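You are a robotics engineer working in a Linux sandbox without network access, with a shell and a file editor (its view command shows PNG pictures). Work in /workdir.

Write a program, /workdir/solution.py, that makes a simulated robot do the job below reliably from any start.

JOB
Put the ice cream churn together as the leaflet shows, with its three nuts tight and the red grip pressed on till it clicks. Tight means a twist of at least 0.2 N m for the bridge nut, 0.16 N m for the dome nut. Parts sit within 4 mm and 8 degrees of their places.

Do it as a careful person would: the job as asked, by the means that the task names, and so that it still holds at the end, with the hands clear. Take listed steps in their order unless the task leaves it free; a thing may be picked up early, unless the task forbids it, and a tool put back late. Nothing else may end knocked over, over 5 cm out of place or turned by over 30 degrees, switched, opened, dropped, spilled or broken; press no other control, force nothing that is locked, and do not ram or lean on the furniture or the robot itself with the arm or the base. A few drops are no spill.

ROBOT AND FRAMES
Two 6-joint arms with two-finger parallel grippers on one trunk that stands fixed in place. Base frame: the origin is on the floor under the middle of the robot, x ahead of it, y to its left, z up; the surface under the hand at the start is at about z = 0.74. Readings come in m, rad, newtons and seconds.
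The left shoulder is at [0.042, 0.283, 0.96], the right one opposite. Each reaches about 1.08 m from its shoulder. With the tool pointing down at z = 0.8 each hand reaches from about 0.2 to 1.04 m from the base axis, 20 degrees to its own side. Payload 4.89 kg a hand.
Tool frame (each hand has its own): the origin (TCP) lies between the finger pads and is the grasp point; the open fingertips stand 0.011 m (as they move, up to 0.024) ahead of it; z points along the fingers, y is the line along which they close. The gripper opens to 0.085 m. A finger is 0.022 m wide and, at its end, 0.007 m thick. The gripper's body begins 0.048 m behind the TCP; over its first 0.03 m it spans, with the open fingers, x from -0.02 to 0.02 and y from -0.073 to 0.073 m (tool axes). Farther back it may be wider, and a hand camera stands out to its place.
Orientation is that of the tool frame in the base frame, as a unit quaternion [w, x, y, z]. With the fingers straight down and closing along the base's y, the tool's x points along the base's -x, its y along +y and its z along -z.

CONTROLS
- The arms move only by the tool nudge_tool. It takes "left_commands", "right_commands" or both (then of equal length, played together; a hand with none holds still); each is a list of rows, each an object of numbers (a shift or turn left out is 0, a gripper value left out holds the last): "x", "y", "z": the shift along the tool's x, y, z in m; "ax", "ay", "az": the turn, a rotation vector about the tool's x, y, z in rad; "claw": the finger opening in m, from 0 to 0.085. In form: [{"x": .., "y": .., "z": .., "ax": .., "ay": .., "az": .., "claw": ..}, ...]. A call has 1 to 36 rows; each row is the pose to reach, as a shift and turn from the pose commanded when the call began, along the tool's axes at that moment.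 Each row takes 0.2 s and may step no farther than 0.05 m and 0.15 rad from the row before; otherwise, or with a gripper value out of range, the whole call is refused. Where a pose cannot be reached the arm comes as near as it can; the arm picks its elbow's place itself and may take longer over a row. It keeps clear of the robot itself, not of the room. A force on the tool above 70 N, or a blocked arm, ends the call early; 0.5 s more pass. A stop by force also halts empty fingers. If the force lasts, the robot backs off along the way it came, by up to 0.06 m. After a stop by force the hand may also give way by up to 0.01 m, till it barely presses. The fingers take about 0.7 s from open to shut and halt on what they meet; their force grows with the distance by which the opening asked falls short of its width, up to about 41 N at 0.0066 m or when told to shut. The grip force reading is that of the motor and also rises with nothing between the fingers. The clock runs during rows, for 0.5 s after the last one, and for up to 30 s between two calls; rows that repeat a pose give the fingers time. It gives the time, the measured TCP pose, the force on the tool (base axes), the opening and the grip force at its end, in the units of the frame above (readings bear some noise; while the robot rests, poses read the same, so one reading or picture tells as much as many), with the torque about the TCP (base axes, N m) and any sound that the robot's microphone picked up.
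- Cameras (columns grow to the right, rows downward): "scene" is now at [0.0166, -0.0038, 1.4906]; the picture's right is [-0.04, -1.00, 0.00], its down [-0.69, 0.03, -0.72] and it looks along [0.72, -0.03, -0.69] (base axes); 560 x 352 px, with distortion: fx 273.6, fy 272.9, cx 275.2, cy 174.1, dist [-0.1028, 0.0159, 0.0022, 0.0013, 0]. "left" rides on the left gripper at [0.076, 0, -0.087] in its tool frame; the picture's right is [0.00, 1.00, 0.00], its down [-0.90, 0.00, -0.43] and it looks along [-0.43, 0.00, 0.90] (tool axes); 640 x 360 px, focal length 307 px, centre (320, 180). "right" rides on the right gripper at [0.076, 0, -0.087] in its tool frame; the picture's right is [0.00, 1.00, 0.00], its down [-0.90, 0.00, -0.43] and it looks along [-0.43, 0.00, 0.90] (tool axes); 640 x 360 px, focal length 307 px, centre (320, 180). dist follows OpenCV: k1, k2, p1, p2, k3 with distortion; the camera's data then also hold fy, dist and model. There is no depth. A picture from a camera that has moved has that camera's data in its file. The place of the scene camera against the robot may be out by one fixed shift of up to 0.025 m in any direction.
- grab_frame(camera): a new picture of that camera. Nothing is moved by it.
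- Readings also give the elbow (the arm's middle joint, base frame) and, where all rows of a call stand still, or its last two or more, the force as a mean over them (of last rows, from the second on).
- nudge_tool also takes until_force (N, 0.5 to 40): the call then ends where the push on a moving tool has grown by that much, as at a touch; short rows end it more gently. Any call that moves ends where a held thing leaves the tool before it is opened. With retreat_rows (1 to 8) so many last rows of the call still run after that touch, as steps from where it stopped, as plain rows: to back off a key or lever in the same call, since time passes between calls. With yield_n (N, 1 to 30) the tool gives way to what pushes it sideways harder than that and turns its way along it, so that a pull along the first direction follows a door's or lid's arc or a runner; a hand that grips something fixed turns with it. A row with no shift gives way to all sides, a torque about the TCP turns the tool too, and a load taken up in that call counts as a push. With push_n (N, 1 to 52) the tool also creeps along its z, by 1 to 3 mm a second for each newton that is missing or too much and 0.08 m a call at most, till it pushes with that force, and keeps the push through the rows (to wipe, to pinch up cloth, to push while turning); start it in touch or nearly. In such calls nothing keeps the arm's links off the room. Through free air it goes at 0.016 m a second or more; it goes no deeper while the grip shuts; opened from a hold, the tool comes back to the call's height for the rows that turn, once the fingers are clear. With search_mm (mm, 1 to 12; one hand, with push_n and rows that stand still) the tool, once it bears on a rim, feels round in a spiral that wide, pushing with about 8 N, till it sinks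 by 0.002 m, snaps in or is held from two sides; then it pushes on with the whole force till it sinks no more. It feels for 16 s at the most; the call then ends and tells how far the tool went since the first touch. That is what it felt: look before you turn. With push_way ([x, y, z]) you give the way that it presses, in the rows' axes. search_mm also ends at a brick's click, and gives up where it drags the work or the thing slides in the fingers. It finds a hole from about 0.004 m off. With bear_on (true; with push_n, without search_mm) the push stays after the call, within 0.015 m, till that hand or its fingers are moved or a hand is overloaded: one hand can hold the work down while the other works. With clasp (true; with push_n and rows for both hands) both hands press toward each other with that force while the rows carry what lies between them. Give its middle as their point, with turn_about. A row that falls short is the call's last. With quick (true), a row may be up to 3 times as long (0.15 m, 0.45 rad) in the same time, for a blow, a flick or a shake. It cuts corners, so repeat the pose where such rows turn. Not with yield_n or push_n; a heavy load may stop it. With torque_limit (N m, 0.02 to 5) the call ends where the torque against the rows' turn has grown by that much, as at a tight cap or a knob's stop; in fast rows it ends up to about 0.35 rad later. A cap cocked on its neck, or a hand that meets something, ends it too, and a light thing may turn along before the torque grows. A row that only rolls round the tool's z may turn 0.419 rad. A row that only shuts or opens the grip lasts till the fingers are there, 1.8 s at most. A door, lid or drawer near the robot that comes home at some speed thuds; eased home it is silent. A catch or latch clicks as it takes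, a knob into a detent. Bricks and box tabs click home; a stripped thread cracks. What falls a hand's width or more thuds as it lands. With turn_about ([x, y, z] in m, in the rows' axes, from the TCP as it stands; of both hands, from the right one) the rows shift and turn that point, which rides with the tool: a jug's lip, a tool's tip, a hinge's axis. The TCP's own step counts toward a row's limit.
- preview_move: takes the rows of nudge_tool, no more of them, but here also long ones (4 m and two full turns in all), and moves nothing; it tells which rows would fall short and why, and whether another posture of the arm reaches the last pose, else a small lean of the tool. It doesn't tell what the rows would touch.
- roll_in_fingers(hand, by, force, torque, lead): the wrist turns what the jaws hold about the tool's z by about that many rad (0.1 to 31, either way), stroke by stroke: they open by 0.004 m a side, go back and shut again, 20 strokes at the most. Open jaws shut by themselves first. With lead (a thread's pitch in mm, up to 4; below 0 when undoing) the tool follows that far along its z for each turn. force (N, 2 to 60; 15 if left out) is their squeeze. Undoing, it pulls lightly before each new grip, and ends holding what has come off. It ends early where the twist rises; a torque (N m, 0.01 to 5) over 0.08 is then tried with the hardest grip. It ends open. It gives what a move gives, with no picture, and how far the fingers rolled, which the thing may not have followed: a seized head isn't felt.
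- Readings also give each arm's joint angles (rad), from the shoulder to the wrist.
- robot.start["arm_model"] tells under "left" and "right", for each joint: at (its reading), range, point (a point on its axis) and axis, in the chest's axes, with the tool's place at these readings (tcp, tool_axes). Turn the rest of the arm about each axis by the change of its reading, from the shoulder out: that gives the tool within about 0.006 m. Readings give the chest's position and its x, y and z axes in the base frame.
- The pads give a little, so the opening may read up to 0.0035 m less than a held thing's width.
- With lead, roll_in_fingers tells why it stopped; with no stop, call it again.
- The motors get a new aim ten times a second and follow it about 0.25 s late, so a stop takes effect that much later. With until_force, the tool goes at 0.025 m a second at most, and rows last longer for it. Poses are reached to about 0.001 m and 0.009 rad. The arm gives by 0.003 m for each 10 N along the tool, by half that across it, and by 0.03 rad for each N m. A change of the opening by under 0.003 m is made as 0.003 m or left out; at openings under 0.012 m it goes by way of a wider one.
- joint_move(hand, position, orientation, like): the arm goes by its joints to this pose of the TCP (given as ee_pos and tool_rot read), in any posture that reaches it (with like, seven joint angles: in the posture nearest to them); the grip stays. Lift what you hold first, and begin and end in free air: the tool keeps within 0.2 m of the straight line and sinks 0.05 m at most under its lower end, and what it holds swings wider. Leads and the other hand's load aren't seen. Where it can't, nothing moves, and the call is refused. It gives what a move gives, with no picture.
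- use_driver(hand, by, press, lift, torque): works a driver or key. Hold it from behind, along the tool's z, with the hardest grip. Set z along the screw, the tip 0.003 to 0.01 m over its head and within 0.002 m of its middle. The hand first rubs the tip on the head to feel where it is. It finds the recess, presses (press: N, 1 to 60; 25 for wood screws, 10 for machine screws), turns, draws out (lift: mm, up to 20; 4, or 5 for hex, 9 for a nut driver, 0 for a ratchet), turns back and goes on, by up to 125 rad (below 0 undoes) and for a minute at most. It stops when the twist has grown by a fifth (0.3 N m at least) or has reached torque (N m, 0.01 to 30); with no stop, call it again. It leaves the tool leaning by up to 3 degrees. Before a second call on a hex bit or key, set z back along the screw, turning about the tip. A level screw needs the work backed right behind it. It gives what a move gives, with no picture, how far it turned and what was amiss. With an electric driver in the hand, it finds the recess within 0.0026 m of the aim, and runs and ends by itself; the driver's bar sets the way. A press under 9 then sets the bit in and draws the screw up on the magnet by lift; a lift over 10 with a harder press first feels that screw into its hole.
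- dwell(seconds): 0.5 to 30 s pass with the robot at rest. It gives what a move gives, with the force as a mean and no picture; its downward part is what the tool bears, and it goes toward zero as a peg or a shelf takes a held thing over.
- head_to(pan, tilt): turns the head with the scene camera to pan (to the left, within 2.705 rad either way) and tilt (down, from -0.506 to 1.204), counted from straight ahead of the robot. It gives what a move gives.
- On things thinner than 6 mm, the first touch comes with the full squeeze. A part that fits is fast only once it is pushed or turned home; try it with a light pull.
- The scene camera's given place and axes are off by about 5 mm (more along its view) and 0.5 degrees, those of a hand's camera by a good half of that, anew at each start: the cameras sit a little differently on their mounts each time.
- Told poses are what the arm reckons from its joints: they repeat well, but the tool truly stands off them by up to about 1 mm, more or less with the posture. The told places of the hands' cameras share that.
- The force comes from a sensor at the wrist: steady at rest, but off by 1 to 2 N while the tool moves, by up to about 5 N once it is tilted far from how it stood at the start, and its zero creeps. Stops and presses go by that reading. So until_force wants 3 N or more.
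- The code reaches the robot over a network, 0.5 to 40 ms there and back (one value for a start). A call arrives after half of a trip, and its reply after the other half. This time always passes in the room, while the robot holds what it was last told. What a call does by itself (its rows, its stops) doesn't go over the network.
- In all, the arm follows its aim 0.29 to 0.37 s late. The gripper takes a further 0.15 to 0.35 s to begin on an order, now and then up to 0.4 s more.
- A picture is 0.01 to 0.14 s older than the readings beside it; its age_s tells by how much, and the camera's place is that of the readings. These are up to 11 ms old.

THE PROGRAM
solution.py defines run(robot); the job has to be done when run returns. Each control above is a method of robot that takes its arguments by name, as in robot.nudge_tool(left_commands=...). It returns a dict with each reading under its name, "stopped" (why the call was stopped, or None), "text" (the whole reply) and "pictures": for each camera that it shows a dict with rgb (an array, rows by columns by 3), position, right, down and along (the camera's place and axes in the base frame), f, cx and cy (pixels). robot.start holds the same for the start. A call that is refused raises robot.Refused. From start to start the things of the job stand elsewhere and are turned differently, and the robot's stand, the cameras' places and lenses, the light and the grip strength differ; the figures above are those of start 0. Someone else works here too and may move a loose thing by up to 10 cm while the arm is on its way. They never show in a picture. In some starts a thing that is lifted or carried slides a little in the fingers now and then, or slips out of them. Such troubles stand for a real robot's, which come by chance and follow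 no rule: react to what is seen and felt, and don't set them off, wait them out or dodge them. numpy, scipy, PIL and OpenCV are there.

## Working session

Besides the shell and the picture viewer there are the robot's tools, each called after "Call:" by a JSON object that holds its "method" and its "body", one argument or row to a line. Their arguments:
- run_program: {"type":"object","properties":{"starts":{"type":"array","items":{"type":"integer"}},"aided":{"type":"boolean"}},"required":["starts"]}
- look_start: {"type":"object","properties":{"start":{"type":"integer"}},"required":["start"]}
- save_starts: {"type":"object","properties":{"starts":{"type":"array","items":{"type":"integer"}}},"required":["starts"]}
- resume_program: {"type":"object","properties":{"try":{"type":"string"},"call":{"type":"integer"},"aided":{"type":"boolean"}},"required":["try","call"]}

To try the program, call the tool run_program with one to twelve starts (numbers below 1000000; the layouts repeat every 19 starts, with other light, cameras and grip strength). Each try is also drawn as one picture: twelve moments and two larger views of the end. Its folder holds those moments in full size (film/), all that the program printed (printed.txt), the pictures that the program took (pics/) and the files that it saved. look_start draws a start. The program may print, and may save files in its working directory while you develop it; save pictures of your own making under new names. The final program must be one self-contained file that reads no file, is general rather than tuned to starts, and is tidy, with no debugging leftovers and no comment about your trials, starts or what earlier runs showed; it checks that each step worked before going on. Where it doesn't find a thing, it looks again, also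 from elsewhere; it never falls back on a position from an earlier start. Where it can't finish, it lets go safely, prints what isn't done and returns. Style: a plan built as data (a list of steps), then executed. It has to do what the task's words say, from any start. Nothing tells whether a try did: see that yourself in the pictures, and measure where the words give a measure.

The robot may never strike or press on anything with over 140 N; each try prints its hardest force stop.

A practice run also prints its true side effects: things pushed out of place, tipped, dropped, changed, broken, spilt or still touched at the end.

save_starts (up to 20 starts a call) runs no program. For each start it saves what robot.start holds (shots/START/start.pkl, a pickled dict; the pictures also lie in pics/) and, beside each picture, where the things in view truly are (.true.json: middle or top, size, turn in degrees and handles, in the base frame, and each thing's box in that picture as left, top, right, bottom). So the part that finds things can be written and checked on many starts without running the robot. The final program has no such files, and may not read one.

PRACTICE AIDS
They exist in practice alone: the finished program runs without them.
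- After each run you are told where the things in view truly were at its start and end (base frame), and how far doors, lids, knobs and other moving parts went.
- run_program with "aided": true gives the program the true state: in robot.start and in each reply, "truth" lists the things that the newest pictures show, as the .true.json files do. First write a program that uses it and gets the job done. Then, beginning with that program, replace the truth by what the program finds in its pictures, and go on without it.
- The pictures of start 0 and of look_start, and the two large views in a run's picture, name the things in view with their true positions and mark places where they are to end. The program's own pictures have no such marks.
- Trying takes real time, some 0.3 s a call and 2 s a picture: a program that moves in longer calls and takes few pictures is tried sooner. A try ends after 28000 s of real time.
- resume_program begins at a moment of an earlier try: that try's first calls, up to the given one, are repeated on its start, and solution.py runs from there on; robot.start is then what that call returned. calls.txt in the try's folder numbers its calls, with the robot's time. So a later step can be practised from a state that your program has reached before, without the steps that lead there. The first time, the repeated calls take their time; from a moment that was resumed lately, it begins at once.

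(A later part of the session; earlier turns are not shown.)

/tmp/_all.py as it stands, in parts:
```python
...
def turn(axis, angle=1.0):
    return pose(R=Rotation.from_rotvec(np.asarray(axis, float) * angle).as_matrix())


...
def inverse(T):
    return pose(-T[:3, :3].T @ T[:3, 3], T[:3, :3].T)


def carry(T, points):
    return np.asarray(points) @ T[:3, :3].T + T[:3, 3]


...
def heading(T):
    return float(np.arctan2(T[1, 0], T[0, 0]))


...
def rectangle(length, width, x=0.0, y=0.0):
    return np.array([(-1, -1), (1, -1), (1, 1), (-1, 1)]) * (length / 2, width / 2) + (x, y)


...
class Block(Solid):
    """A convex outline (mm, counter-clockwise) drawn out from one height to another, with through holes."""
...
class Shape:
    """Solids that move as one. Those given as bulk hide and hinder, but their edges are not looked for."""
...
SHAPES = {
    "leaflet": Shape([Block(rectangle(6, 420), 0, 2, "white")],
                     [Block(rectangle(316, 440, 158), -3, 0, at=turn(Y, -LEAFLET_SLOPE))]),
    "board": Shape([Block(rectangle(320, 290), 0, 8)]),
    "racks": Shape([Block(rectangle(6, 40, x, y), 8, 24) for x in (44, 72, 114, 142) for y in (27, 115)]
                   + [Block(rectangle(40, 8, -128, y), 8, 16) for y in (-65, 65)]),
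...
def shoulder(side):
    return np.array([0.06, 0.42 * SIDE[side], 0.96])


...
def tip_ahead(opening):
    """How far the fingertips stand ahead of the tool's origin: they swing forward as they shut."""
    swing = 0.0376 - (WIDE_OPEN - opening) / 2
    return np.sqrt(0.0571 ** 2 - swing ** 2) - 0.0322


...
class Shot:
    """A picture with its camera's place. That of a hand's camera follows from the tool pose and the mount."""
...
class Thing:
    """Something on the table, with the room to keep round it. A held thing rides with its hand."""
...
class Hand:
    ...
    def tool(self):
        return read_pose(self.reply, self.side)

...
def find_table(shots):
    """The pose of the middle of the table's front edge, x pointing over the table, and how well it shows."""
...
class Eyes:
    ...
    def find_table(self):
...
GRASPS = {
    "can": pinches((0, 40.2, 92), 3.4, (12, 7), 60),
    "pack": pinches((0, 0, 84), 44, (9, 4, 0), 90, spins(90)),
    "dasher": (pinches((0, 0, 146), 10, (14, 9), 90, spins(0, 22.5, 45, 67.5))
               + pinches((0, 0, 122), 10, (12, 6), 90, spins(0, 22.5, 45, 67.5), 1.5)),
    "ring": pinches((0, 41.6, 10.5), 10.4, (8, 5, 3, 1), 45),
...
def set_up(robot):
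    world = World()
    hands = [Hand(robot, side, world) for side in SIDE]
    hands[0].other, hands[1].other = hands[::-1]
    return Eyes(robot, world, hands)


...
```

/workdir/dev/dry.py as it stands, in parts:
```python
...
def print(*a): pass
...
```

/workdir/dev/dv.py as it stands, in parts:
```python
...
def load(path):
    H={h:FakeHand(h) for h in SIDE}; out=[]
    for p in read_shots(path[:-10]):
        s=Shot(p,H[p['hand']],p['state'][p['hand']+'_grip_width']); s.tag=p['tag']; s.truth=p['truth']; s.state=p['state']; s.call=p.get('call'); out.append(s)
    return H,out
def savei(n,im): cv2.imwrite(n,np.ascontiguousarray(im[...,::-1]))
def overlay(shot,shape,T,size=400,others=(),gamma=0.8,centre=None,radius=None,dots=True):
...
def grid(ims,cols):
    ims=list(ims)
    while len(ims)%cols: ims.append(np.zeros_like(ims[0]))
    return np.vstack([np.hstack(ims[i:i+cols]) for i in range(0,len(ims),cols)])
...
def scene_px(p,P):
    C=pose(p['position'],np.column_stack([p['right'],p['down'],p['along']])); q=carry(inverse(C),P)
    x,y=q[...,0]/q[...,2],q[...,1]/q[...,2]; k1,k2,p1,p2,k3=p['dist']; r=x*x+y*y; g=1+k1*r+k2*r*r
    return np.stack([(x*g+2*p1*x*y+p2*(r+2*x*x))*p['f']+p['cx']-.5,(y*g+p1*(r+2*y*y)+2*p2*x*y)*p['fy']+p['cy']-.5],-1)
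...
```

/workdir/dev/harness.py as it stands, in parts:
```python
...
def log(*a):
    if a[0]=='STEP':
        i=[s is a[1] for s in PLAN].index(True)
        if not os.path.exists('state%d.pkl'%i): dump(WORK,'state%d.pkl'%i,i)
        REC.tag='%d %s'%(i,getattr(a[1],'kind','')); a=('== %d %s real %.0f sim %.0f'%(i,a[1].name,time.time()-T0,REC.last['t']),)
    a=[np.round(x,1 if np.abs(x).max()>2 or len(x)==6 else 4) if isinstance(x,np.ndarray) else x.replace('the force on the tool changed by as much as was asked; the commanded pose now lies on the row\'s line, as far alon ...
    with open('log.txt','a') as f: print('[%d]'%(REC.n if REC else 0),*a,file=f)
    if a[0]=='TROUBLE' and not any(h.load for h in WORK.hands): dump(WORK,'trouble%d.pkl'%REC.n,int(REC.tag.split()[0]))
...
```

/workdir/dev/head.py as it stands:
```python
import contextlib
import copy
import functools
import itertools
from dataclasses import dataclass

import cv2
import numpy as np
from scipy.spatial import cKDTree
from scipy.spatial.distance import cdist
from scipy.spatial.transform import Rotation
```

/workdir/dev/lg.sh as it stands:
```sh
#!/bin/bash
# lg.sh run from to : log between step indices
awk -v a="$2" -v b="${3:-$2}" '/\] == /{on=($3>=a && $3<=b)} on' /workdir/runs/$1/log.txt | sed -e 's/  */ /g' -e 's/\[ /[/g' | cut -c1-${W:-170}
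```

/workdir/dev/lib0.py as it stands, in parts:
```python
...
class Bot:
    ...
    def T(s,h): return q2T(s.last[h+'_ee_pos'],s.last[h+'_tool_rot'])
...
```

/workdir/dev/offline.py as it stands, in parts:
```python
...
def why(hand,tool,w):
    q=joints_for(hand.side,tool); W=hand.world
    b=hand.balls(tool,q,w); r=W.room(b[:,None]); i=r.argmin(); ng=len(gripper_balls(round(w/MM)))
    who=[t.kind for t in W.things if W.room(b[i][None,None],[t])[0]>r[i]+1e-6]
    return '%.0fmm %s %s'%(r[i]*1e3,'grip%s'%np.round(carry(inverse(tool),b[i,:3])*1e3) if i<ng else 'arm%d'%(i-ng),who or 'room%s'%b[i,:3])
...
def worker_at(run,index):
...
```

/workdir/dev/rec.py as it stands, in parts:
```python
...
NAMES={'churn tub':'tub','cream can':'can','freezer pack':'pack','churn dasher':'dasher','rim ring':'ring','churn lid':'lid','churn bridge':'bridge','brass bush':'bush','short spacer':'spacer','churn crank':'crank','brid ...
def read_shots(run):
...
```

View /workdir/v/a.png

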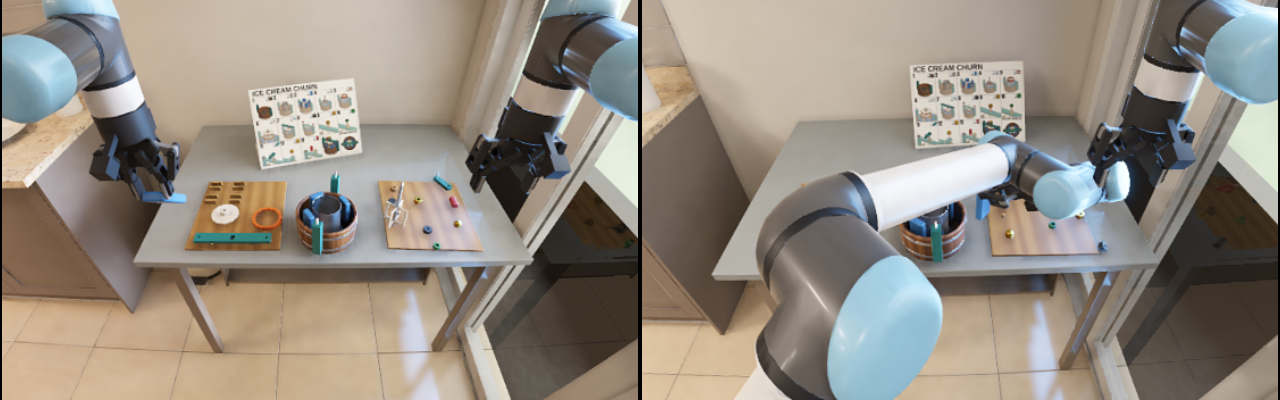

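```bash
cd /workdir; cat > /tmp/t.py <<'EOF'
exec(open('/workdir/dev/dv.py').read()); exec(open('/workdir/dev/offline.py').read())
for run in ('016_start40','008_start21'):
    P=pickle.load(open(f'runs/{run}/start.pkl','rb'))
    class R: start=P
    w=set_up(R); T,sc=find_table([Shot(P['pictures']['scene'])]); w.world.table=T; print(run,T[:3,3],np.degrees(heading(T)),sc)
    w.world.things=[Thing("unseen", T, 0, Shape([Block(rectangle(850, 1200, 425), 0, 195), Block(rectangle(350, 900, 650), 0, 290)]))]
    for h in w.hands: print(h.side,h.tool[:3,3],h.joints,why(h,h.tool,.085),'home',why(h,h.home,.085), carry(inverse(T),shoulder(h.side)))
EOF
python3 /tmp/t.py; W=150 dev/lg.sh 016_start50 10 10 | head -12; W=200 dev/lg.sh 016_start37 18 18; W=150 dev/lg.sh 016_start36 15 15 | head -60
```

```text
016_start40 [ 0.69  -0.124  0.74 ] -46.49999999999999 0.65982187
left [ 0.556 -0.07   1.047] [0.586 0.476 1.216 1.695 1.571 0.586] 30mm grip[-10.  44.  10.] room[ 0.566 -0.026  1.038] home 30mm grip[-10.  43.  10.] room[0.44  0.343 1.14 ] [-0.828 -0.082  0.22 ]
right [ 0.426 -0.46   1.098] [-0.482 -0.358  1.976  1.618  1.571 -0.48 ] -169mm arm0 room[-0.072 -0.351  1.358] home -209mm arm0 room[-0.066 -0.415  1.366] [-0.219 -0.661  0.22 ]
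008_start21 [ 0.445 -0.368  0.74 ] -45.00000000000001 1.0988984
left [ 0.56  -0.035  1.05 ] [0.539 0.424 1.288 1.712 1.571 0.541] 30mm arm18 room[ 0.504 -0.002  1.292] home 30mm grip[-10.  43.  10.] room[0.44  0.343 1.14 ] [-0.83   0.284  0.22 ]
right [ 0.205 -0.783  1.052] [-1.541 -0.279  2.04   1.761  1.571 -1.541] 30mm grip[-10.  43.  10.] room[ 0.215 -0.74   1.042] home 30mm grip[-10.  43.  10.] room[ 0.44  -0.257  1.14 ] [-0.236 -0.31   0.22 ]
[287] == 10 put the bridge on the studs real 1078 sim 631
[291] locate bridge 0.61 0.67 [0.6395 0.3177 0.7603] 0 0.7554
[291] move left 0.0 [0, 0]
[293] pregrasp bridge 0.75 [0. 0.4 0.2 -1. -0.6 0.6]
[296] gripped None 33.8 33.7 [0.4 -0. -0.2 0.9 0.5 -1.2] [-0.2 0.6 -0.1]
[298] LOST {'stopped': 'stopped in row 1 (left hand): the held thing left the tool; the commanded pose is now the measured one', 't': 648.0}
[298] TROUBLE the bridge has slipped out of the fingers
[298] == 10 put the bridge on the studs real 1096 sim 648
[298] TROUBLE the left hand finds no free way
[298] == 10 put the bridge on the studs real 1099 sim 648
[298] TROUBLE the left hand finds no free way
[298] == 10 put the bridge on the studs real 1101 sim 648
[526] == 18 put the dome nut on the shaft real 2413 sim 1400
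[530] locate dome 0.39 0.46 [0.7715 -0.3044 0.76 ] 0 0.7502
[530] move right 0.0 [0, 1]
[532] pregrasp dome 0.47 [-0. -0. -0.1 -7.6 2.9 -0.2]
[535] gripped None 23.0 23.0 [0. 0.2 -0.2 1.5 -4.7 2.5] [-0.1 0.2 -0.1]
[541] hold dome 0.48 [4.3 0.2 -9.3 14.8 -519.2 -2.4] first 0.47 old 0.27
[541] seat dasher 0.41 [-0.7 -0.2 1.3 -2.7 2.2 6.4] [0.698 -0.039 0.7592]
[541] TROUBLE the dome has slid too far in the fingers
[542] TROUBLE there is no place to put the dome
[543] TROUBLE there is no place to put the dome
[544] TROUBLE there is no place to put the dome
[545] {'nudge_tool': (373, 1245), 'grab_frame': (166, 104), 'roll_in_fingers': (6, 705)} cpu 174
[454] == 15 put the bush into the bridge real 2005 sim 1208
[458] locate bush 0.5 0.6 [0.7151 -0.4599 0.7529] 89 0.7402
[458] twin 0.3
[458] aside bush 180 [0.76 -0.33 0.7676]
[460] pregrasp bush 0.45 [-0.4 0.2 -0.7 7.4 -0.2 4.9]
[463] gripped None 26.0 25.4 [0. 0.2 -0.5 3.8 1.7 -2.4] [1.5 -0.1 -2. ]
[466] hold bush 0.58 [-0.9 0.2 0.4 14.6 30.8 -5.4] first 0.58 old 0.4
[468] set down row 10 (right): F [-0. -0.3 0. 2.3 -1.2 5.2] [-0.1 -0.8 0.6]
[475] locate bush 0.48 0.61 [0.7583 -0.3309 0.7581] 180 0.7483
[475] twin 0.36
[475] aside bush 180 [0.64 -0.18 0.7676]
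[477] pregrasp bush 0.47 [0. -0.1 0. 11. -9.4 -0.8]
[480] gripped None 26.0 25.4 [0.3 -0.4 0.3 1. 3.5 1.9] [0.4 0.2 0.3]
[483] hold bush 0.55 [-0.5 -0. -0.7 -1.9 -32.6 5.6] first 0.55 old 0.27
[485] set down row 8 (right): F [0.3 0.2 1.2 2.1 -3.5 3.4] [0.2 0. 0.6]
[491] locate bush 0.47 0.58 [0.6399 -0.1799 0.7583] 180 0.7485
[491] twin 0.42
[491] aside bush 180 [0.73 -0.375 0.7676]
[493] pregrasp bush 0.5 [-0. -0.3 -0.1 13.2 -16.9 0.9]
[496] gripped None 26.0 25.4 [-0.3 -0. 0.1 0.9 2.9 -0. ] [0.4 0.6 0.9]
[499] hold bush 0.64 [-0.1 -0. -0.4 -5.7 -22.1 -0.8] first 0.64 old 0.45
[501] set down row 10 (right): F [-0.4 -0. 1. -5. 1.7 -0.1] [0.1 0.6 0.4]
[507] locate bush 0.48 0.61 [0.7289 -0.3755 0.7586] 180 0.7488
[507] twin 0.49
[507] aside bush 180 [0.64 -0.18 0.7676]
[509] pregrasp bush 0.61 [0.1 -0.2 -0.3 15.8 -8.4 -0.1]
[512] gripped None 26.0 25.4 [-0.2 -0.2 -0.6 -0.9 -1.5 -2.3] [0.4 0.4 0.6]
[515] hold bush 0.56 [0.4 -0.1 -0.1 -6.6 -37.3 5.7] first 0.56 old 0.48
[517] set down row 9 (right): F [-0.2 -0.6 1. 2. -2.1 1.6] [0.6 0.8 0.2]
[523] locate bush 0.47 0.59 [0.6395 -0.1808 0.7578] 180 0.748
[523] twin 0.42
[523] aside bush 180 [0.73 -0.375 0.7676]
[525] pregrasp bush 0.53 [-0.2 -0. 0.1 13.5 -16.7 0.9]
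[528] gripped None 25.6 25.4 [0. 0.2 0.4 1.2 -3.5 6.3] [0.8 0.4 0.8]
[531] hold bush 0.65 [-0.2 -0. -0.4 -6.5 -21.6 4.6] first 0.65 old 0.45
[533] set down row 10 (right): F [-0.1 -0.1 0.8 -2.5 -2.3 -3.7] [0.6 0.8 -0.1]
[535] TROUBLE no grasp on the bush was found
[535] == 15 put the bush into the bridge real 2774 sim 1510
[539] locate bush 0.53 0.68 [0.7293 -0.3755 0.7577] 180 0.7479
[539] twin 0.48
[539] aside bush 180 [0.64 -0.18 0.7676]
[541] pregrasp bush 0.59 [-0.1 -0.1 0. 5. -5.4 0.7]
[544] gripped None 25.6 25.4 [0.1 -0.2 -0. 2.7 2.4 2.6] [0.1 0.4 0.5]
[547] hold bush 0.54 [0.8 -0. -0.9 -2.6 -41.1 2.7] first 0.54 old 0.47
[549] set down row 9 (right): F [0.3 0.4 1.5 0.9 -3.6 -2.4] [0.2 1.1 0.6]
[555] locate bush 0.47 0.59 [0.64 -0.18 0.7579] 180 0.7481
[555] twin 0.42
[555] aside bush 180 [0.73 -0.375 0.7676]
[557] pregrasp bush 0.53 [-0.2 0. 0.3 9.7 -18.2 -0.2]
[560] gripped None 25.6 25.4 [0.4 -0.2 0.2 -1.5 3.3 -2. ] [0.3 0.3 0.4]
[563] hold bush 0.63 [-0.3 -0. -0.3 -4.9 -23.6 6.4] first 0.63 old 0.44
[565] set down row 9 (right): F [0.3 0.4 1. -0.2 0.3 -1.2] [0.8 1.1 0.2]
[571] locate bush 0.53 0.66 [0.7298 -0.3752 0.758 ] 180 0.7482
[571] twin 0.48
[571] aside bush 180 [0.64 -0.18 0.7676]
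[573] pregrasp bush 0.61 [-0.1 -0.1 -0. 4.8 -5.8 0.9]
[576] gripped None 25.6 25.4 [-0.1 -0.3 -0.3 4.9 2.5 -2.7] [0.8 -0.2 0.5]
[578] TEXT nudge_tool heard: thud ['stopped', 't', 'heard']
[578] LOST {'stopped': 'stopped in row 8 (right hand): the held thing left the tool; the commanded pose is now the measured one', 't': 1678.7, 'heard'
[578] TROUBLE the bush has slipped out of the fingers
```

View /workdir/runs/016_start40/film/00_0s.png

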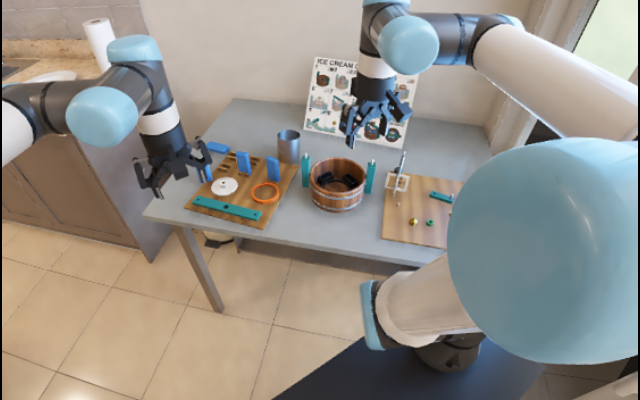

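```bash
cd /workdir; W=140 dev/lg.sh 016_start48 8 8 | head -42; cat > /tmp/t.py <<'EOF'
exec(open('/workdir/dev/dv.py').read()); exec(open('/workdir/dev/offline.py').read())
H,S=load('016_start37/shots.pkl'); w=worker_at('016_start37',18)
for h in w.hands: H[h.side].mount=h.mount
S=[s for s in S if s.call>535]
ims=[]
for s in S:
    t=[t for t in s.truth if t['name']=='dome nut']; print(s.call,t and (carry(inverse(s.tool),t[0]['centre'])*1e3,t[0]['tilt']))
    ims.append(overlay(s,SHAPES['dome'],s.tool@inverse(GRASPS['dome'][0].at@turn(Y,np.pi/2)) if 0 else s.tool@inverse([g for g in GRASPS['dome'] if g.cost==0 and g.at[2,2]<-.999][0].at),400,radius=.03))
savei('v/a.png',grid(ims,3))
EOF
python3 /tmp/t.py
```

```text
[244] == 8 put the rim ring on the can real 928 sim 534
[248] locate ring 0.2 0.69 [0.7541 0.2048 0.7552] 0 0.7492
[248] move left 0.7 [30, 30]
[250] pregrasp ring 0.68 [-0. -0.1 -0.3 -0.8 2.7 -0.1]
[253] gripped None 8.9 10.4 [0.2 -0.2 0.6 2.5 -2.3 4.9] [0.5 -0.5 -1.4]
[261] hold ring 0.67 [0.4 -0.9 -1.5 14.5 0.1 8.2] first 0.67 old 0.23
[261] seat can 0.81 [-0.1 -0.1 1.2 0.9 2.5 -0. ] [0.6974 0.0417 0.7545]
[264] peck row 34 (left): F 4.2 [0.7 -0.9 0. -2.3 -6.8 0.5] [0.2 -2.2 -1.8]
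[265] hold ring 0.64 [0.9 0.3 0.2 -14. 9.9 11.3] first 0.64 old 0.25
[268] peck row 5 (left): F 4.5 [-0.5 0.3 0. -0.5 -2. 3.4] [1.1 -1. -2.3]
[269] hold ring 0.67 [0.4 0.1 0.4 -13.5 6.2 1.5] first 0.67 old 0.35
[272] peck row 8 (left): F 3.0 [0.5 -0.2 0. -0.2 -4.1 1.5] [1.1 -0.6 -2.3]
[273] hold ring 0.65 [0.7 0. -0.3 4.1 13.8 5.4] first 0.65 old 0.47
[276] peck row 5 (left): F 3.3 [1.1 -0.5 0. -1.2 -0.4 -1.9] [0. 0.2 -1.7]
[277] hold ring 0.63 [0.7 -0. -0.4 0.7 23. -1.8] first 0.63 old 0.29
[280] peck row 6 (left): F 2.9 [1.5 -1.3 0. -2.7 2. -2.1] [-1.3 -0.8 -1.1]
[281] hold ring 0.65 [0.2 0. -0.3 4.1 12.5 -0.2] first 0.65 old 0.43
[284] peck row 5 (left): F 3.4 [-0.8 -0.2 0. -1.1 0.1 5. ] [1. -2.4 -2.3]
[285] hold ring 0.65 [-0. -0. 0.5 -7.3 1.3 1.5] first 0.65 old 0.5
[288] peck row 6 (left): F 3.4 [-1.3 1. 0. 1.3 -0.1 2.3] [1. -1.7 -2.1]
[289] hold ring 0.59 [-0.1 -0.2 -0.6 14.1 3.9 -8.9] first 0.59 old 0.33
[292] peck row 7 (left): F 2.4 [1.3 -0.6 0. -3.8 0.8 0.8] [0. -1.6 -0.5]
[293] hold ring 0.65 [0.1 0. -0.1 3.5 2.3 5. ] first 0.65 old 0.6
[296] peck row 6 (left): F 2.6 [0.7 0.8 0. -7.2 -5.1 2.1] [0.3 -2.4 -1. ]
[297] hold ring 0.64 [-0. -0.1 -0.3 12.1 4.7 -0.5] first 0.64 old 0.48
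[300] peck row 5 (left): F 3.5 [-0.9 1.8 0. -3.7 0.7 -2.7] [1. -1.7 -2.2]
[301] hold ring 0.59 [-0.1 -0. -0.1 0.5 0.5 -5.5] first 0.59 old 0.54
[308] hold ring 0.68 [0. -0.1 0.3 -4.9 4. -2.3] first 0.68 old 0.58
[308] seat can 0.82 [0.7 0.5 1. 0.2 -0.3 -0. ] [0.6981 0.0422 0.7543]
[311] peck row 36 (left): F 2.1 [0.5 -0.2 0. -0.5 -0.1 2.1] [0.4 -0.5 -1.2]
[312] hold ring 0.64 [0. 0.1 -0.2 0.2 0.6 -2.4] first 0.64 old 0.6
[315] peck row 5 (left): F 2.7 [1.6 -1.4 0. -2.8 2.2 -2.9] [-1.2 -1.5 -2.7]
[316] hold ring 0.65 [0.2 0.1 -0.4 -1.7 4. -9. ] first 0.65 old 0.58
[319] peck row 5 (left): F 2.9 [-1.6 -0. 0. -0.1 -6.6 4.5] [1.4 -2.3 -1.4]
[320] hold ring 0.63 [0. 0. -0.2 -1.9 3.8 -7.4] first 0.63 old 0.57
[323] peck row 6 (left): F 2.3 [0.1 -1.1 0. -1.7 -4.4 3.9] [0.7 0.4 -0.5]
[324] hold ring 0.64 [0.1 0. -0.2 -0.7 4.3 -6.4] first 0.64 old 0.57
[327] peck row 5 (left): F 3.3 [-2.5 0.2 0. -2.4 -4.3 -0.5] [1.3 -1.3 -0.7]
[328] hold ring 0.6 [-0. -0.1 -0.5 5.9 4.4 -10.9] first 0.6 old 0.42
[331] peck row 6 (left): F 3.6 [-2.7 1.6 0. -5.5 1.7 -1.5] [0.4 -1.6 -1.8]
[332] hold ring 0.58 [-0.1 -0.1 -0.2 3.5 -0. -6. ] first 0.58 old 0.48
[335] peck row 7 (left): F 2.4 [1.8 -0.3 0. -2.2 3.1 -4.8] [-0.4 -1.5 -0.8]
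538 (array([ 1.249,  0.712, 19.265]), 2)
540 (array([ 0.895,  0.17 , 18.715]), 2)
```

View /workdir/v/a.png

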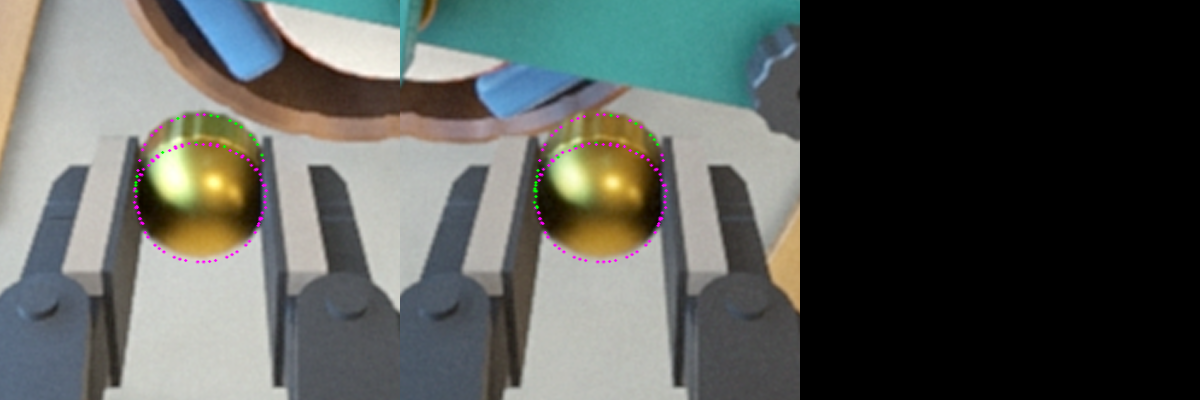

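```bash
cd /workdir; cat > /tmp/t.py <<'EOF'
exec(open('/workdir/dev/dv.py').read()); exec(open('/workdir/dev/offline.py').read())
H,S=load('016_start48/shots.pkl'); w=worker_at('016_start48',8)
for h in w.hands: H[h.side].mount=h.mount
S=[s for s in S if 255<s.call<335]
for s in S:
    t=[t for t in s.truth if t['name']=='rim ring']; c=[t for t in s.truth if t['name']=='cream can']
    print(s.call,t and (t[0]['centre'],t[0]['tilt'],carry(inverse(s.tool),t[0]['centre'])*1e3),c and (c[0]['centre'],c[0]['tilt']), 'tip',carry(s.tool,(0,0,tip_ahead(.009))))
print([(t['centre'],t['tilt']) for t in S[1].truth if 'pack' in t['name']])
savei('v/a.png',np.hstack([S[2].rgb,S[9].rgb]))
EOF
python3 /tmp/t.py
```

```text
258 ([0.667, -0.05, 0.939], 0, array([  3.64 , -41.249,  22.038])) ([0.698, 0.043, 0.804], 0) tip [ 0.685 -0.012  0.938]
260 ([0.703, 0.055, 0.94], 0, array([  3.41 , -40.68 ,  22.253])) ([0.698, 0.043, 0.804], 0) tip [0.72  0.092 0.939]
265 ([0.698, 0.042, 0.852], 1, array([  4.892, -40.972,  23.32 ])) ([0.698, 0.043, 0.804], 0) tip [0.715 0.08  0.854]
269 ([0.698, 0.043, 0.853], 1, array([  4.872, -40.898,  23.771])) ([0.698, 0.044, 0.804], 0) tip [0.715 0.081 0.854]
273 ([0.698, 0.043, 0.852], 1, array([  5.735, -40.373,  23.103])) ([0.698, 0.044, 0.804], 0) tip [0.716 0.08  0.853]
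277 ([0.698, 0.042, 0.852], 1, array([  6.921, -41.16 ,  22.888])) ([0.698, 0.043, 0.804], 0) tip [0.717 0.079 0.853]
281 ([0.699, 0.041, 0.852], 1, array([  6.694, -41.177,  22.468])) ([0.698, 0.042, 0.804], 1) tip [0.718 0.078 0.853]
285 ([0.697, 0.042, 0.852], 1, array([  7.024, -41.217,  22.69 ])) ([0.698, 0.043, 0.804], 0) tip [0.716 0.079 0.853]
289 ([0.696, 0.044, 0.853], 1, array([  6.784, -40.439,  21.922])) ([0.697, 0.044, 0.805], 1) tip [0.715 0.08  0.854]
293 ([0.699, 0.042, 0.852], 0, array([  6.507, -40.87 ,  21.582])) ([0.699, 0.043, 0.804], 0) tip [0.718 0.079 0.853]
297 ([0.699, 0.043, 0.852], 1, array([  5.903, -41.223,  22.133])) ([0.699, 0.044, 0.804], 1) tip [0.717 0.08  0.853]
301 ([0.697, 0.044, 0.853], 0, array([  6.169, -41.285,  21.723])) ([0.698, 0.044, 0.805], 1) tip [0.716 0.081 0.854]
305 ([0.666, -0.049, 0.938], 1, array([  6.042, -39.977,  22.162])) ([0.699, 0.044, 0.804], 0) tip [ 0.684 -0.013  0.94 ]
307 ([0.698, 0.056, 0.939], 1, array([  6.458, -40.51 ,  21.45 ])) ([0.699, 0.044, 0.804], 0) tip [0.717 0.093 0.94 ]
312 ([0.699, 0.043, 0.851], 0, array([  6.548, -40.864,  22.434])) ([0.699, 0.044, 0.804], 0) tip [0.718 0.08  0.853]
316 ([0.7, 0.042, 0.852], 0, array([  6.634, -40.95 ,  21.544])) ([0.699, 0.043, 0.804], 0) tip [0.719 0.079 0.853]
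320 ([0.697, 0.043, 0.852], 0, array([  6.808, -40.864,  21.938])) ([0.698, 0.043, 0.804], 1) tip [0.716 0.08  0.854]
324 ([0.699, 0.042, 0.851], 0, array([  6.372, -40.824,  22.694])) ([0.699, 0.043, 0.804], 0) tip [0.717 0.079 0.853]
328 ([0.696, 0.043, 0.853], 0, array([  6.038, -41.418,  21.597])) ([0.697, 0.044, 0.805], 1) tip [0.715 0.08  0.854]
332 ([0.696, 0.045, 0.853], 0, array([  6.345, -40.911,  21.493])) ([0.697, 0.044, 0.805], 1) tip [0.715 0.082 0.854]
[([0.743, 0.082, 0.801], 180), ([0.654, 0.003, 0.801], 180), ([0.658, 0.088, 0.801], 180), ([0.737, -0.002, 0.801], 0)]
```

View /workdir/v/a.png

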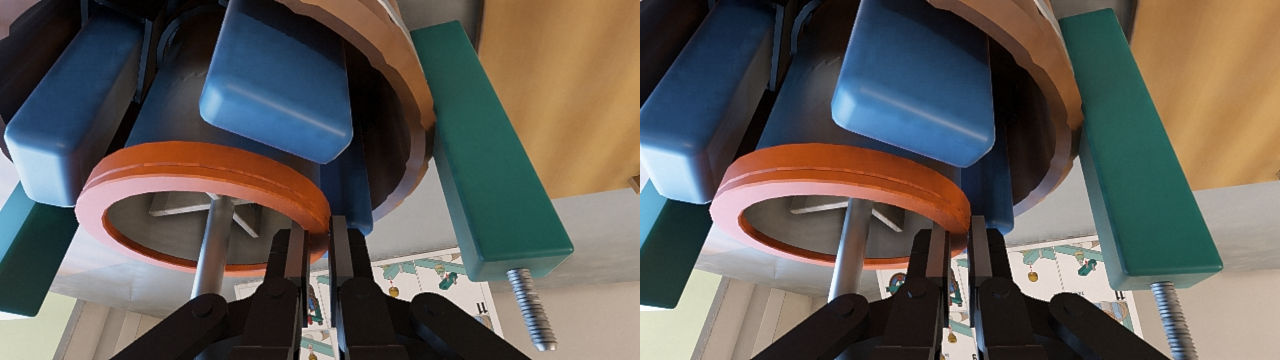

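```bash
cd /workdir; cat > dev/stat.py <<'EOF'
import re,sys,glob,collections
import numpy as np
rows=collections.defaultdict(list)
for f in sorted(sum([glob.glob(f'/workdir/runs/{p}*/log.txt') for p in sys.argv[1:]],[])):
    st=f.split('start')[1].split('/')[0]; cur=None; pecks=[]
    for l in open(f):
        m=re.match(r'\[\d+\] == (\d+)',l)
        if m: cur=int(m[1]); pecks=[]
        m=re.match(r'\[\d+\] peck .*? (-?[\d.]+) \[([^\]]*)\]',l)
        if m: pecks.append((float(m[1]),[float(x) for x in m[2].split()]))
        m=re.match(r'\[\d+\] confirm (\w+) ([\d.]+) \[([^\]]*)\]',l)
        if m:
            o=np.array([float(x) for x in m[3].split()])
            rows[m[1]+('' if pecks else '*')].append((st,len(pecks),pecks[-1][0] if pecks else 0,float(m[2]),o[2],np.hypot(*o[:2]),np.degrees(np.linalg.norm(o[3:])/1e3))); pecks=[]
for k,v in rows.items():
    a=np.array([r[1:] for r in v],float)
    print('%-7s n%-2d pecks %s | h %.1f..%.1f score %.2f..%.2f z %.1f..%.1f xy<%.1f ang<%.1f'%(k,len(v),' '.join('%s:%d'%r[:2] for r in v if r[1]>1+(k in('nut','dome'))),a[:,1].min(),a[:,1].max(),a[:,2].min(),a[:,2].max(),a[:,3].min(),a[:,3].max(),a[:,4].max(),a[:,5].max()))
EOF
python3 dev/stat.py 016; grep -h "\] tub " runs/016*/log.txt | sed -e 's/array//g' -e 's/  */ /g' -e 's/\([0-9]\.[0-9]\)[0-9]*,/\1/g'| cut -c1-170; grep -h "locate" runs/016*/log.txt | awk '$(NF-1)==0{print $3,$NF}' | sort | awk '{a[$1]=a[$1]" "($2-0.748)*1000} END{for(k in a) print k,a[k]}' | cut -c1-200;  W=170 dev/lg.sh 016_start51 18 22; 
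```

```text
can     n9  pecks 34:3 | h 0.0..1.6 score 0.61..0.76 z -0.2..0.9 xy<1.2 ang<0.3
pack    n33 pecks 34:2 34:2 36:8 37:2 37:2 42:3 48:3 50:3 | h -1.4..1.6 score 0.42..0.75 z -1.6..1.4 xy<2.7 ang<3.7
dasher  n6  pecks  | h 0.3..1.5 score 0.44..0.54 z 0.3..1.7 xy<1.3 ang<0.4
ring    n5  pecks 36:9 37:8 42:3 | h 0.8..1.9 score 0.62..0.72 z 0.2..1.0 xy<1.9 ang<0.3
lid     n5  pecks 51:2 | h -0.5..1.3 score 0.64..0.73 z -0.5..0.4 xy<0.8 ang<2.1
bridge  n4  pecks 36:3 | h -0.5..1.0 score 0.57..0.69 z -0.3..1.0 xy<0.6 ang<2.0
nut     n8  pecks 42:3 51:6 | h 6.5..8.2 score 0.42..0.52 z 0.7..1.5 xy<0.9 ang<1.9
nut*    n8  pecks  | h 0.0..0.0 score 0.45..0.48 z -0.2..0.8 xy<1.0 ang<2.5
bush    n3  pecks 37:5 42:4 51:9 | h -0.3..0.8 score 0.55..0.63 z 0.3..1.3 xy<1.1 ang<4.8
spacer  n3  pecks 42:2 | h -0.1..0.7 score 0.55..0.57 z 0.9..1.2 xy<1.6 ang<5.2
crank   n3  pecks  | h 0.0..0.2 score 0.55..0.62 z -2.2..-1.3 xy<2.9 ang<6.6
dome    n2  pecks 42:3 | h 6.6..8.1 score 0.46..0.54 z 0.2..0.6 xy<1.0 ang<3.3
dome*   n2  pecks  | h 0.0..0.0 score 0.44..0.48 z 0.6..1.0 xy<1.3 ang<2.6
grip    n2  pecks 51:4 | h 1.4..3.5 score 0.56..0.63 z -1.5..-0.9 xy<1.7 ang<1.4
grip*   n2  pecks  | h 0.0..0.0 score 0.57..0.64 z 0.0..1.2 xy<1.3 ang<2.3
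[48] tub 0.5948097700989964 [ 0.6978 -0.0536 0.7397] [([ 0.7 0.8 -3.2 3.0 -0.728 , -4.0218]), ([ 0.6 -0.4 -0.0 -0.9 -0.5 2.0206])]
[62] tub 0.5195745081343153 [ 0.6973 -0.0136 0.7395] [([-1.1 -0.9 -1.5 -2.0 1.0 -4.2295]), ([ 0.5 0.9 0.1 -1.6 0.5 -0.2493])]
[51] tub 0.5580375807986294 [ 0.6971 -0.0149 0.7397] [([-0.1 0.5 -0.0 -1.3 4.0 0.1132]), ([ 1.1 -1.4 -2.8 -0.5 -3.3 4.5091])]
[46] tub 0.5816024927052637 [ 0.6967 -0.0421 0.7399] [([ 0.6 -0.3 -4.0 -1.3 4.853 , -0.0605]), ([ 2.6 3.0 -3.452 , -0.2 2.3 0.8354])]
[46] tub 0.5343988152419982 [ 0.6975 -0.0342 0.7401] [([-3.2 2.5 1.627 , 2.4 3.9 -2.4838]), ([ 3.5 -0.5 -0.9 -1.1 0.6 -2.9263])]
[65] tub 0.5722739834442738 [0.698 0.0221 0.7396] [([ 0.1 -2.9 0.0 2.3 5.173 , -2.1302]), ([ 0.4 -0.0 -2.3 -3.1 2.0 -4.8666])]
[47] tub 0.5714621350568521 [0.6977 0.042 0.7393] [([-0.7 0.525 , 2.576 , -1.97 , 6.1 5.4821]), ([-0.4 -1.6 -1.0 -1.8 1.6 -3.0505])]
[61] tub 0.5737409520182104 [0.6969 0.0567 0.7399] [([ 5.2 4.3 -4.3 2.0 -1.2 3.7858]), ([-0.6 2.2 -0.3 -3.8 4.3 3.4944])]
[48] tub 0.565555296475078 [0.6977 0.0315 0.7394] [([ 1.2 1.113 , -3.3 -0.3 3.2 -2.8943]), ([-1.0 1.4 -0.7 2.6 1.8 0.2394])]
can  -0.6 -0.5 -0.4 -0.2 -0.1 0.3 0.6
spacer  -7 0.3 1.1
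tub  -10.6 -8.9 -8.9 -8.7 -8.6 -8.4 -8.1 -8.1 -8.1
nut  -0.3 0 0.2 0.3 0.4 0.5 0.7
lid  0.3 0.4 0.5 0.6
ring  -0.1 0.3 0.4 0.8 0.8 0.8 1.2 1.2
bush  -7.2 -1.1 0.8
pack  -9.1 -8.8 -8.7 -8.5 -8.5 -8.3 -8.3 -8.1 -8.1 -8.1 -8 -1.3 -0.9 -0.6 -0.5 -0.5 -0.4 -0.4 -0.2 -0.1 -0.1 -0.1 0 0.1 0.1 0.2 0.5 0.6 0.6
dasher  -0.8 0.5 0.7 1.2 2.1
crank  0.1 0.7 1.3
bridge  7.2 7.4 7.5 7.5 7.7
dome  1 1.4 2.2
[512] == 18 put the dome nut on the shaft real 2376 sim 1360
[516] locate dome 0.38 0.45 [0.7473 -0.3028 0.7588] 0 0.749
[516] move right 0.0 [0, 0]
[519] pregrasp dome 0.4 [-0.2 0.2 -0.4 -10.7 13.2 0.4]
[522] gripped None 23.2 23.0 [0.1 -0.2 -0.4 2.4 -1.5 0.6] [0.9 -0.5 1.4]
[528] hold dome 0.39 [0.5 -0.2 -0.9 43.5 -12.1 0.3] first 0.39 old 0.33
[528] seat dasher 0.25 [0.5 -0.4 0.8 6.4 1.9 5.3] [0.6986 0.0321 0.7583]
[531] peck row 7 (right): F 10.5 [-1.4 3.2 0. 0.5 1.5 0.2] [0.5 -0.1 2. ]
[532] hold dome 0.38 [0.4 -0. -0.1 -9.9 25.6 6.4] first 0.38 old 0.35
[535] peck row 8 (right): F 8.1 [0.6 0.1 0. 1. -0.4 -1.8] [0.9 -0.5 1.8]
[536] hold dome 0.41 [0.3 0.1 0.1 -51.6 -45.5 2.6] first 0.41 old 0.28
[541] confirm dome 0.46 [0.2 -0.3 0.6 19.4 -1.5 -0. ]
[541] == 19 tighten the dome nut real 2455 sim 1406
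[546] crank 0.51 [0.6 0.1 0.2 109. 15.8 30.9]
[546] steady 0.0 left [-0.05 0.8646 -0.5 ]
[549] forked None 0.008 [5. -1.6 3.8]
[556] seat dome 0.44 [0.7 -0.2 -0.4 -0.1 0. -0. ] [0.6989 0.03 0.9328]
[559] rolled {'t': 1498.1, 'fingers rolled': 13.998, 'strokes': 6} [-0.8 0.4 -1.4 3. 6.2 -1435. ] [-0.1 1.4 -0.2]
[560] rolled {'t': 1560.4, 'fingers rolled': 13.998, 'strokes': 6} [-0.5 0.7 -2.8 -12.7 -4.4 279.8] [0.3 1.1 0.5]
[561] rolled {'stopped': 'the twist at the wrist rose to the torque asked for', 't': 1622.9, 'fingers rolled': 10.001, 'strokes': 7} [-0. -0.4 -4.5 -19.3 -5.7 -719.2] [0.
[569] confirm dome 0.48 [1. -0.8 0.6 29.4 -14.2 -0.1]
[569] == 20 swing the crank across the bridge real 3333 sim 1637
[573] crank 0.48 [1.6 -0.9 -1.1 22.7 -7.4 0.8]
[577] forked None 0.008 [0.7 0.9 1.7]
[587] crank 0.49 [-0.6 0.3 -0.8 18. -2.8 74.8]
[592] forked None 0.008 [1. -0.2 1.1]
[602] crank 0.47 [-0.4 0.5 -0.1 17. -3.2 47. ]
[602] == 21 put the red grip on the crank's pin real 3427 sim 1704
[606] locate grip 0.63 0.64 [0.6527 -0.2739 0.7593] 86 0.7471
[606] move right 0.7 [26, 60]
[609] pregrasp grip 0.58 [0.1 -0.1 0. 0.8 2.2 -1.5]
[612] gripped None 23.7 23.4 [-0.1 0.1 0. -0.8 -0.2 4.3] [2.4 -1. 2.3]
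[620] hold grip 0.65 [1.1 -0.3 -0.5 -59.2 33.6 -43.7] first 0.65 old 0.44
[620] seat crank 0.55 [0.1 -0.1 -0.5 7.9 -8. 3.9] [0.6986 0.0306 0.9139]
[623] peck row 8 (right): F 21.2 [-0.3 -0.3 0. 5.5 3.7 -1.3] [2.3 0.1 2.9]
[624] hold grip 0.6 [0.1 0.1 -0.1 22.4 1.5 19.7] first 0.6 old 0.55
[627] peck row 6 (right): F 21.3 [1.1 0.3 0. -0.9 -4.3 -1. ] [1.9 0.1 2.7]
[628] hold grip 0.58 [0.1 0.1 -0.2 21.8 1.6 19. ] first 0.58 old 0.54
[631] peck row 6 (right): F 21.2 [-0.1 1.3 0. -0.7 -6. -1.1] [1.9 0.6 2.7]
[632] hold grip 0.56 [0.2 0.1 -0.3 19.1 4.3 15.5] first 0.56 old 0.53
[635] peck row 14 (right): F 1.4 [-1.5 -0.9 0. -1.2 -1.6 -1. ] [2.6 0.9 3.3]
[636] hold grip 0.59 [-0.2 -0. 0.2 8.4 7.7 0.8] first 0.59 old 0.53
[641] confirm grip 0.63 [-1.3 -1.1 -1.5 16.5 6.6 0. ]
[641] == 22 press the red grip on till it clicks real 3557 sim 1772
[644] touched row 10 (right): F [0.7 -0. 1. 3.7 2.5 3. ]
[645] TEXT nudge_tool heard: snap ['t', 'heard']
[645] pressed 18 [0.4 -0.5 -1. 4.5 -3.4 3. ] [1.1 -1.7 19.2] {'t': 1784.6, 'heard': 'snap'}
[649] confirm grip 0.57 [-0.9 -0.9 0. 19.6 14.7 0. ]
[650] {'nudge_tool': (450, 1549), 'grab_frame': (191, 122), 'roll_in_fingers': (9, 1472)} cpu 177
```

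```bash
cd /workdir; for s in 37 42 51; do W=130 dev/lg.sh 016_start$s 15 15 | grep -E "move|seat|peck|confirm|hold.*first" | awk '!/hold/ || NR<4' | sed -e 's/row [0-9]* (\(left\|right\)): F//' ; done;  W=130 dev/lg.sh 016_start51 11 13 | grep -E "move|seat|peck|confirm" | sed -e 's/row [0-9]* (\(left\|right\)): F//' | head -16
```

```text
[440] move right 0.7 [15, 15]
[452] hold bush 0.64 [-1.8 -0.2 1.8 5.4 -18.3 5.6] first 0.64 old 0.49
[452] seat bridge 0.62 [0.6 0.4 0.4 0.1 0.2 -0.4] [0.6975 -0.0411 0.8803]
[452] seat dasher 0.41 [1.2 2.5 1.2 16.2 -5.7 -12.8] [0.6964 -0.0404 0.7591]
[455] peck  43.6 [0.7 0.1 0. 1. -2.4 -0.6] [0.2 -0.1 0.8]
[459] peck  43.3 [-1.1 -0.6 0. -8.7 6.1 -1.7] [-0.6 -0.2 0.1]
[463] peck  43.4 [-0.6 0.4 0. -0.1 -0.8 5.6] [-0.2 -0.1 0.2]
[467] peck  43.3 [0.7 -1.1 0. -1.5 1.2 -2.7] [-0.3 0.2 0.4]
[471] peck  -0.3 [1.2 0.7 0. -1.1 -0.7 -2.8] [-0.4 0. 1.1]
[477] confirm bush 0.58 [-0.5 -0.2 1.3 -84.5 2. -0.1]
[422] move right 0.0 [0, 0]
[433] hold bush 0.65 [-1.1 -0. 1.5 0.7 -23.4 -5.3] first 0.65 old 0.48
[433] seat bridge 0.65 [1. 0.2 0.4 -0.4 0.2 -1. ] [0.6977 -0.0338 0.8804]
[433] seat dasher 0.52 [-0.2 1.5 0.8 12.7 4.9 -9. ] [0.6976 -0.0344 0.7589]
[436] peck  7.7 [-0.1 -0.5 0. 2. 0.1 -1. ] [-0.4 -0.2 1.2]
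[440] peck  7.5 [0.2 0.1 0. -4.2 1.2 -0.9] [-0.3 -0.4 0.3]
[444] peck  7.6 [-0.8 0.7 0. 2. 0.1 -1. ] [0.6 -0.5 0.2]
[448] peck  -0.1 [0.8 0.5 0. 4. 0.4 -1. ] [-0.3 -0.3 0.2]
[454] confirm bush 0.63 [0.2 -0.1 0.3 35.6 -9.4 0. ]
[402] hold bush 0.59 [2. -0.1 -1.8 3.3 31. 2.7] first 0.59 old 0.46
[410] move right 0.0 [0, 0]
[422] hold bush 0.51 [0.1 0.7 -0.6 -61.9 -5.3 14.9] first 0.51 old 0.43
[422] seat bridge 0.74 [-0.1 -0. 0.1 -1.5 -0.5 -0.7] [0.6985 0.0319 0.8796]
[422] seat dasher 0.42 [-0.2 0.8 1. 5.5 -1.1 3.5] [0.6977 0.0321 0.7584]
[425] peck  23.3 [-0.4 0.8 0. 4.2 1.9 -1. ] [0.7 -0.3 0.2]
[429] peck  25.3 [0.8 -0.2 0. -0.7 4.7 -1.1] [-1.1 0.3 -1. ]
[433] peck  23.3 [-0.4 -0.6 0. -6. 1.1 -1.1] [-0.2 -0.3 0.3]
[437] peck  8.4 [-1.6 0.4 0. 2.8 -0.6 -0.9] [0. -0.2 1.2]
[441] peck  10.8 [0.2 -0. 0. 5.6 4.3 -1.1] [-0.2 -0.3 0.8]
[445] peck  10.3 [-0.3 -0.9 0. -1. -1.7 -1. ] [-0.2 0.4 0.2]
[449] peck  7.7 [0.5 0.6 0. -3. -2.2 -1. ] [0. -0.4 1.2]
[453] peck  8.4 [1.5 0.5 0. -1. -1.7 -1. ] [-0.6 0.1 -0.5]
[457] peck  0.8 [0.2 1.4 0. -2.4 -4.1 1. ] [0.5 -0.4 1.3]
[463] confirm bush 0.55 [-0.8 0.7 0.5 31.9 6.7 0. ]
[286] move right 0.0 [0, 0]
[299] seat tub 0.48 [-0.1 0.4 0.1 -0.3 -0.2 -2.4] [0.6976 0.0318 0.7396]
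[302] peck  11.9 [-1.8 2.7 0. -2.2 -0.2 2.2] [-0.2 -0.3 0.8]
[306] peck  10.9 [-0.4 -0.2 0. -2.2 -0.2 2.2] [-1.6 -0.6 0.4]
[310] peck  11.9 [1.1 0.8 0. -2.2 -0.2 2.2] [0.1 0.2 0.9]
[314] peck  12.0 [0.3 -0.9 0. 6. 0.1 -6. ] [0.1 0.2 1.2]
[318] peck  11.8 [-0.7 0.7 0. -2.2 -0.2 0.2] [0. 0.1 1.4]
[322] peck  7.1 [-1.5 -0.8 0. -2.2 -0.2 0.2] [-0.8 -0.5 1.5]
[328] confirm nut 0.45 [-0.4 -0.8 0.7 -4.2 -15.5 -0. ]
[334] seat nut 0.45 [-0.3 0.1 -0.1 0.3 0.1 -0. ] [0.5944 0.0312 0.8956]
[344] confirm nut 0.45 [-0.7 -0.7 0.6 32.9 -15.2 0.1]
[349] move right 0.0 [15, 15]
[360] seat tub 0.56 [-0.4 -0.5 0.9 -0.7 -1.3 5.3] [0.6971 0.0313 0.7403]
[363] peck  11.4 [-1.5 2.8 0. -0.8 -2.6 -1.1] [1.3 -0.4 2. ]
[367] peck  6.5 [0. 0. 0. -0.5 3.7 -0.6] [0.7 0. 1.2]
[373] confirm nut 0.52 [-0.2 -0.6 1.4 15.1 4. -0. ]
```

```bash
cd /workdir; cat > /tmp/t.py <<'EOF'
exec(open('/workdir/dev/dv.py').read()); exec(open('/workdir/dev/offline.py').read())
import re
INV={v:k for k,v in NAMES.items()}
for run in sorted(glob.glob('runs/01[46]_*')):
    L=open(run+'/log.txt').read().split('\n'); S=None; out=[]
    for l in L:
        m=re.match(r'\[(\d+)\] hold (\w+) ([\d.]+) \[([^\]]*)\] first ([\d.]+) old ([\d.]+)',l)
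        if m:
            d=np.array([float(x) for x in m[4].split()])
            if np.abs(d[3:]).max()>110 or np.abs(d[:3]).max()>5:
                S=S or read_shots(os.path.basename(run)); p=[p for p in S if p['call']<=int(m[1])][-1]
                t=[t for t in p['truth'] if t['name']==INV[m[2]]]; t=min(t,key=lambda t:np.linalg.norm(np.subtract(t['centre'],p['position']))) if t else {}
                print(run[-2:],m[1],m[2],m[3],m[5],m[6],np.round(d).astype(int),'true tilt',t.get('tilt'))
EOF
python3 /tmp/t.py | cut -c1-120 | head -50
```

```text
30 468 spacer 0.5 0.5 0.45 [  1   0   0 -11 122   1] true tilt 2
30 1001 dome 0.44 0.39 0.36 [   3    0   -6    4 -285    2] true tilt 27
31 108 pack 0.58 0.58 0.07 [  9   0   1  -2 100 -14] true tilt 0
31 179 pack 0.58 0.56 0.41 [ 11   0  14  -1 203   0] true tilt 177
31 610 bush 0.36 0.36 0.22 [  -8    1    6  -39 -178  -12] true tilt 90
31 726 bush 0.34 0.2 0.06 [  -2    0  -10    0 -400   12] true tilt 90
33 158 pack 0.58 0.58 0.51 [ 7  0 -2  4 85  0] true tilt 0
33 701 dome 0.4 0.39 0.32 [   5    0  -10    0 -396    3] true tilt 0
33 799 dome 0.39 0.39 0.37 [   4    0  -10   15 -414    6] true tilt 1
33 871 dome 0.37 0.37 0.34 [   4    0   -9    8 -383    3] true tilt 0
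33 895 dome 0.38 0.38 0.36 [   4    0   -9    4 -390    5] true tilt 1
33 944 dome 0.4 0.31 0.28 [   3    0   -7   10 -349    8] true tilt 29
38 146 pack 0.52 0.52 0.43 [  6   1  -3 -16  63  -7] true tilt 0
38 150 pack 0.54 0.54 0.43 [  6   1  -3 -13  60  -2] true tilt 0
38 154 pack 0.52 0.52 0.44 [  5   1  -3 -14  53  -5] true tilt 0
38 158 pack 0.52 0.52 0.45 [  6   1  -3 -15  58  -4] true tilt 0
38 166 pack 0.52 0.52 0.45 [  6   1  -3 -15  58  -5] true tilt 0
38 170 pack 0.53 0.53 0.44 [  5   2  -3 -17  48  -6] true tilt 0
38 174 pack 0.52 0.52 0.42 [  5   1  -3 -14  51  -2] true tilt 0
38 181 pack 0.72 0.72 0.35 [  1   0   5 -11   2 -49] true tilt 1
38 284 pack 0.61 0.6 0.43 [ 6  0  3 23 43 25] true tilt 177
38 758 crank 0.6 0.6 0.28 [  -2    0    0  -11 -155    3] true tilt 10
34 102 pack 0.5 0.49 0.09 [  7   2  -1 -18  78   4] true tilt 0
34 126 pack 0.52 0.52 0.49 [ 6  0 -2 -5 82 -2] true tilt 0
35 31 pack 0.6 0.6 0.34 [ 10   0  11   1 182 -10] true tilt 180
35 133 pack 0.47 0.29 0.22 [ 7  0  3  1 37  4] true tilt 180
36 122 pack 0.48 0.37 0.29 [ 7  0  3 -3 34  3] true tilt 0
36 191 pack 0.56 0.55 0.47 [-5 -1  5 -6 -7 -3] true tilt 180
36 195 pack 0.56 0.54 0.46 [ -7  -2   5  -4 -30  -2] true tilt 180
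36 199 pack 0.54 0.54 0.46 [ 5  0 -2 -4 65 -3] true tilt 180
36 203 pack 0.58 0.55 0.47 [-5 -1  5 -5 -2 -2] true tilt 180
36 207 pack 0.57 0.54 0.47 [ -7  -2   5  -4 -32  -2] true tilt 180
36 215 pack 0.57 0.55 0.48 [ -6  -2   5   1 -20   2] true tilt 180
37 160 pack 0.6 0.6 0.54 [ 5 -1 -2 11 71  6] true tilt 0
37 541 dome 0.48 0.47 0.27 [   4    0   -9   15 -519   -2] true tilt 2
42 141 pack 0.57 0.57 0.49 [ 4  0 -5 14 80 14] true tilt 178
42 149 pack 0.49 0.49 0.39 [ 5 -1 -6 10 91  9] true tilt 178
42 473 spacer 0.54 0.54 0.47 [  2   0  -2  10 120 -12] true tilt 3
42 477 spacer 0.51 0.51 0.43 [  1   0   0   4 123 -11] true tilt 3
50 194 pack 0.67 0.67 0.26 [-2  0  6 -4  4 10] true tilt 180
```

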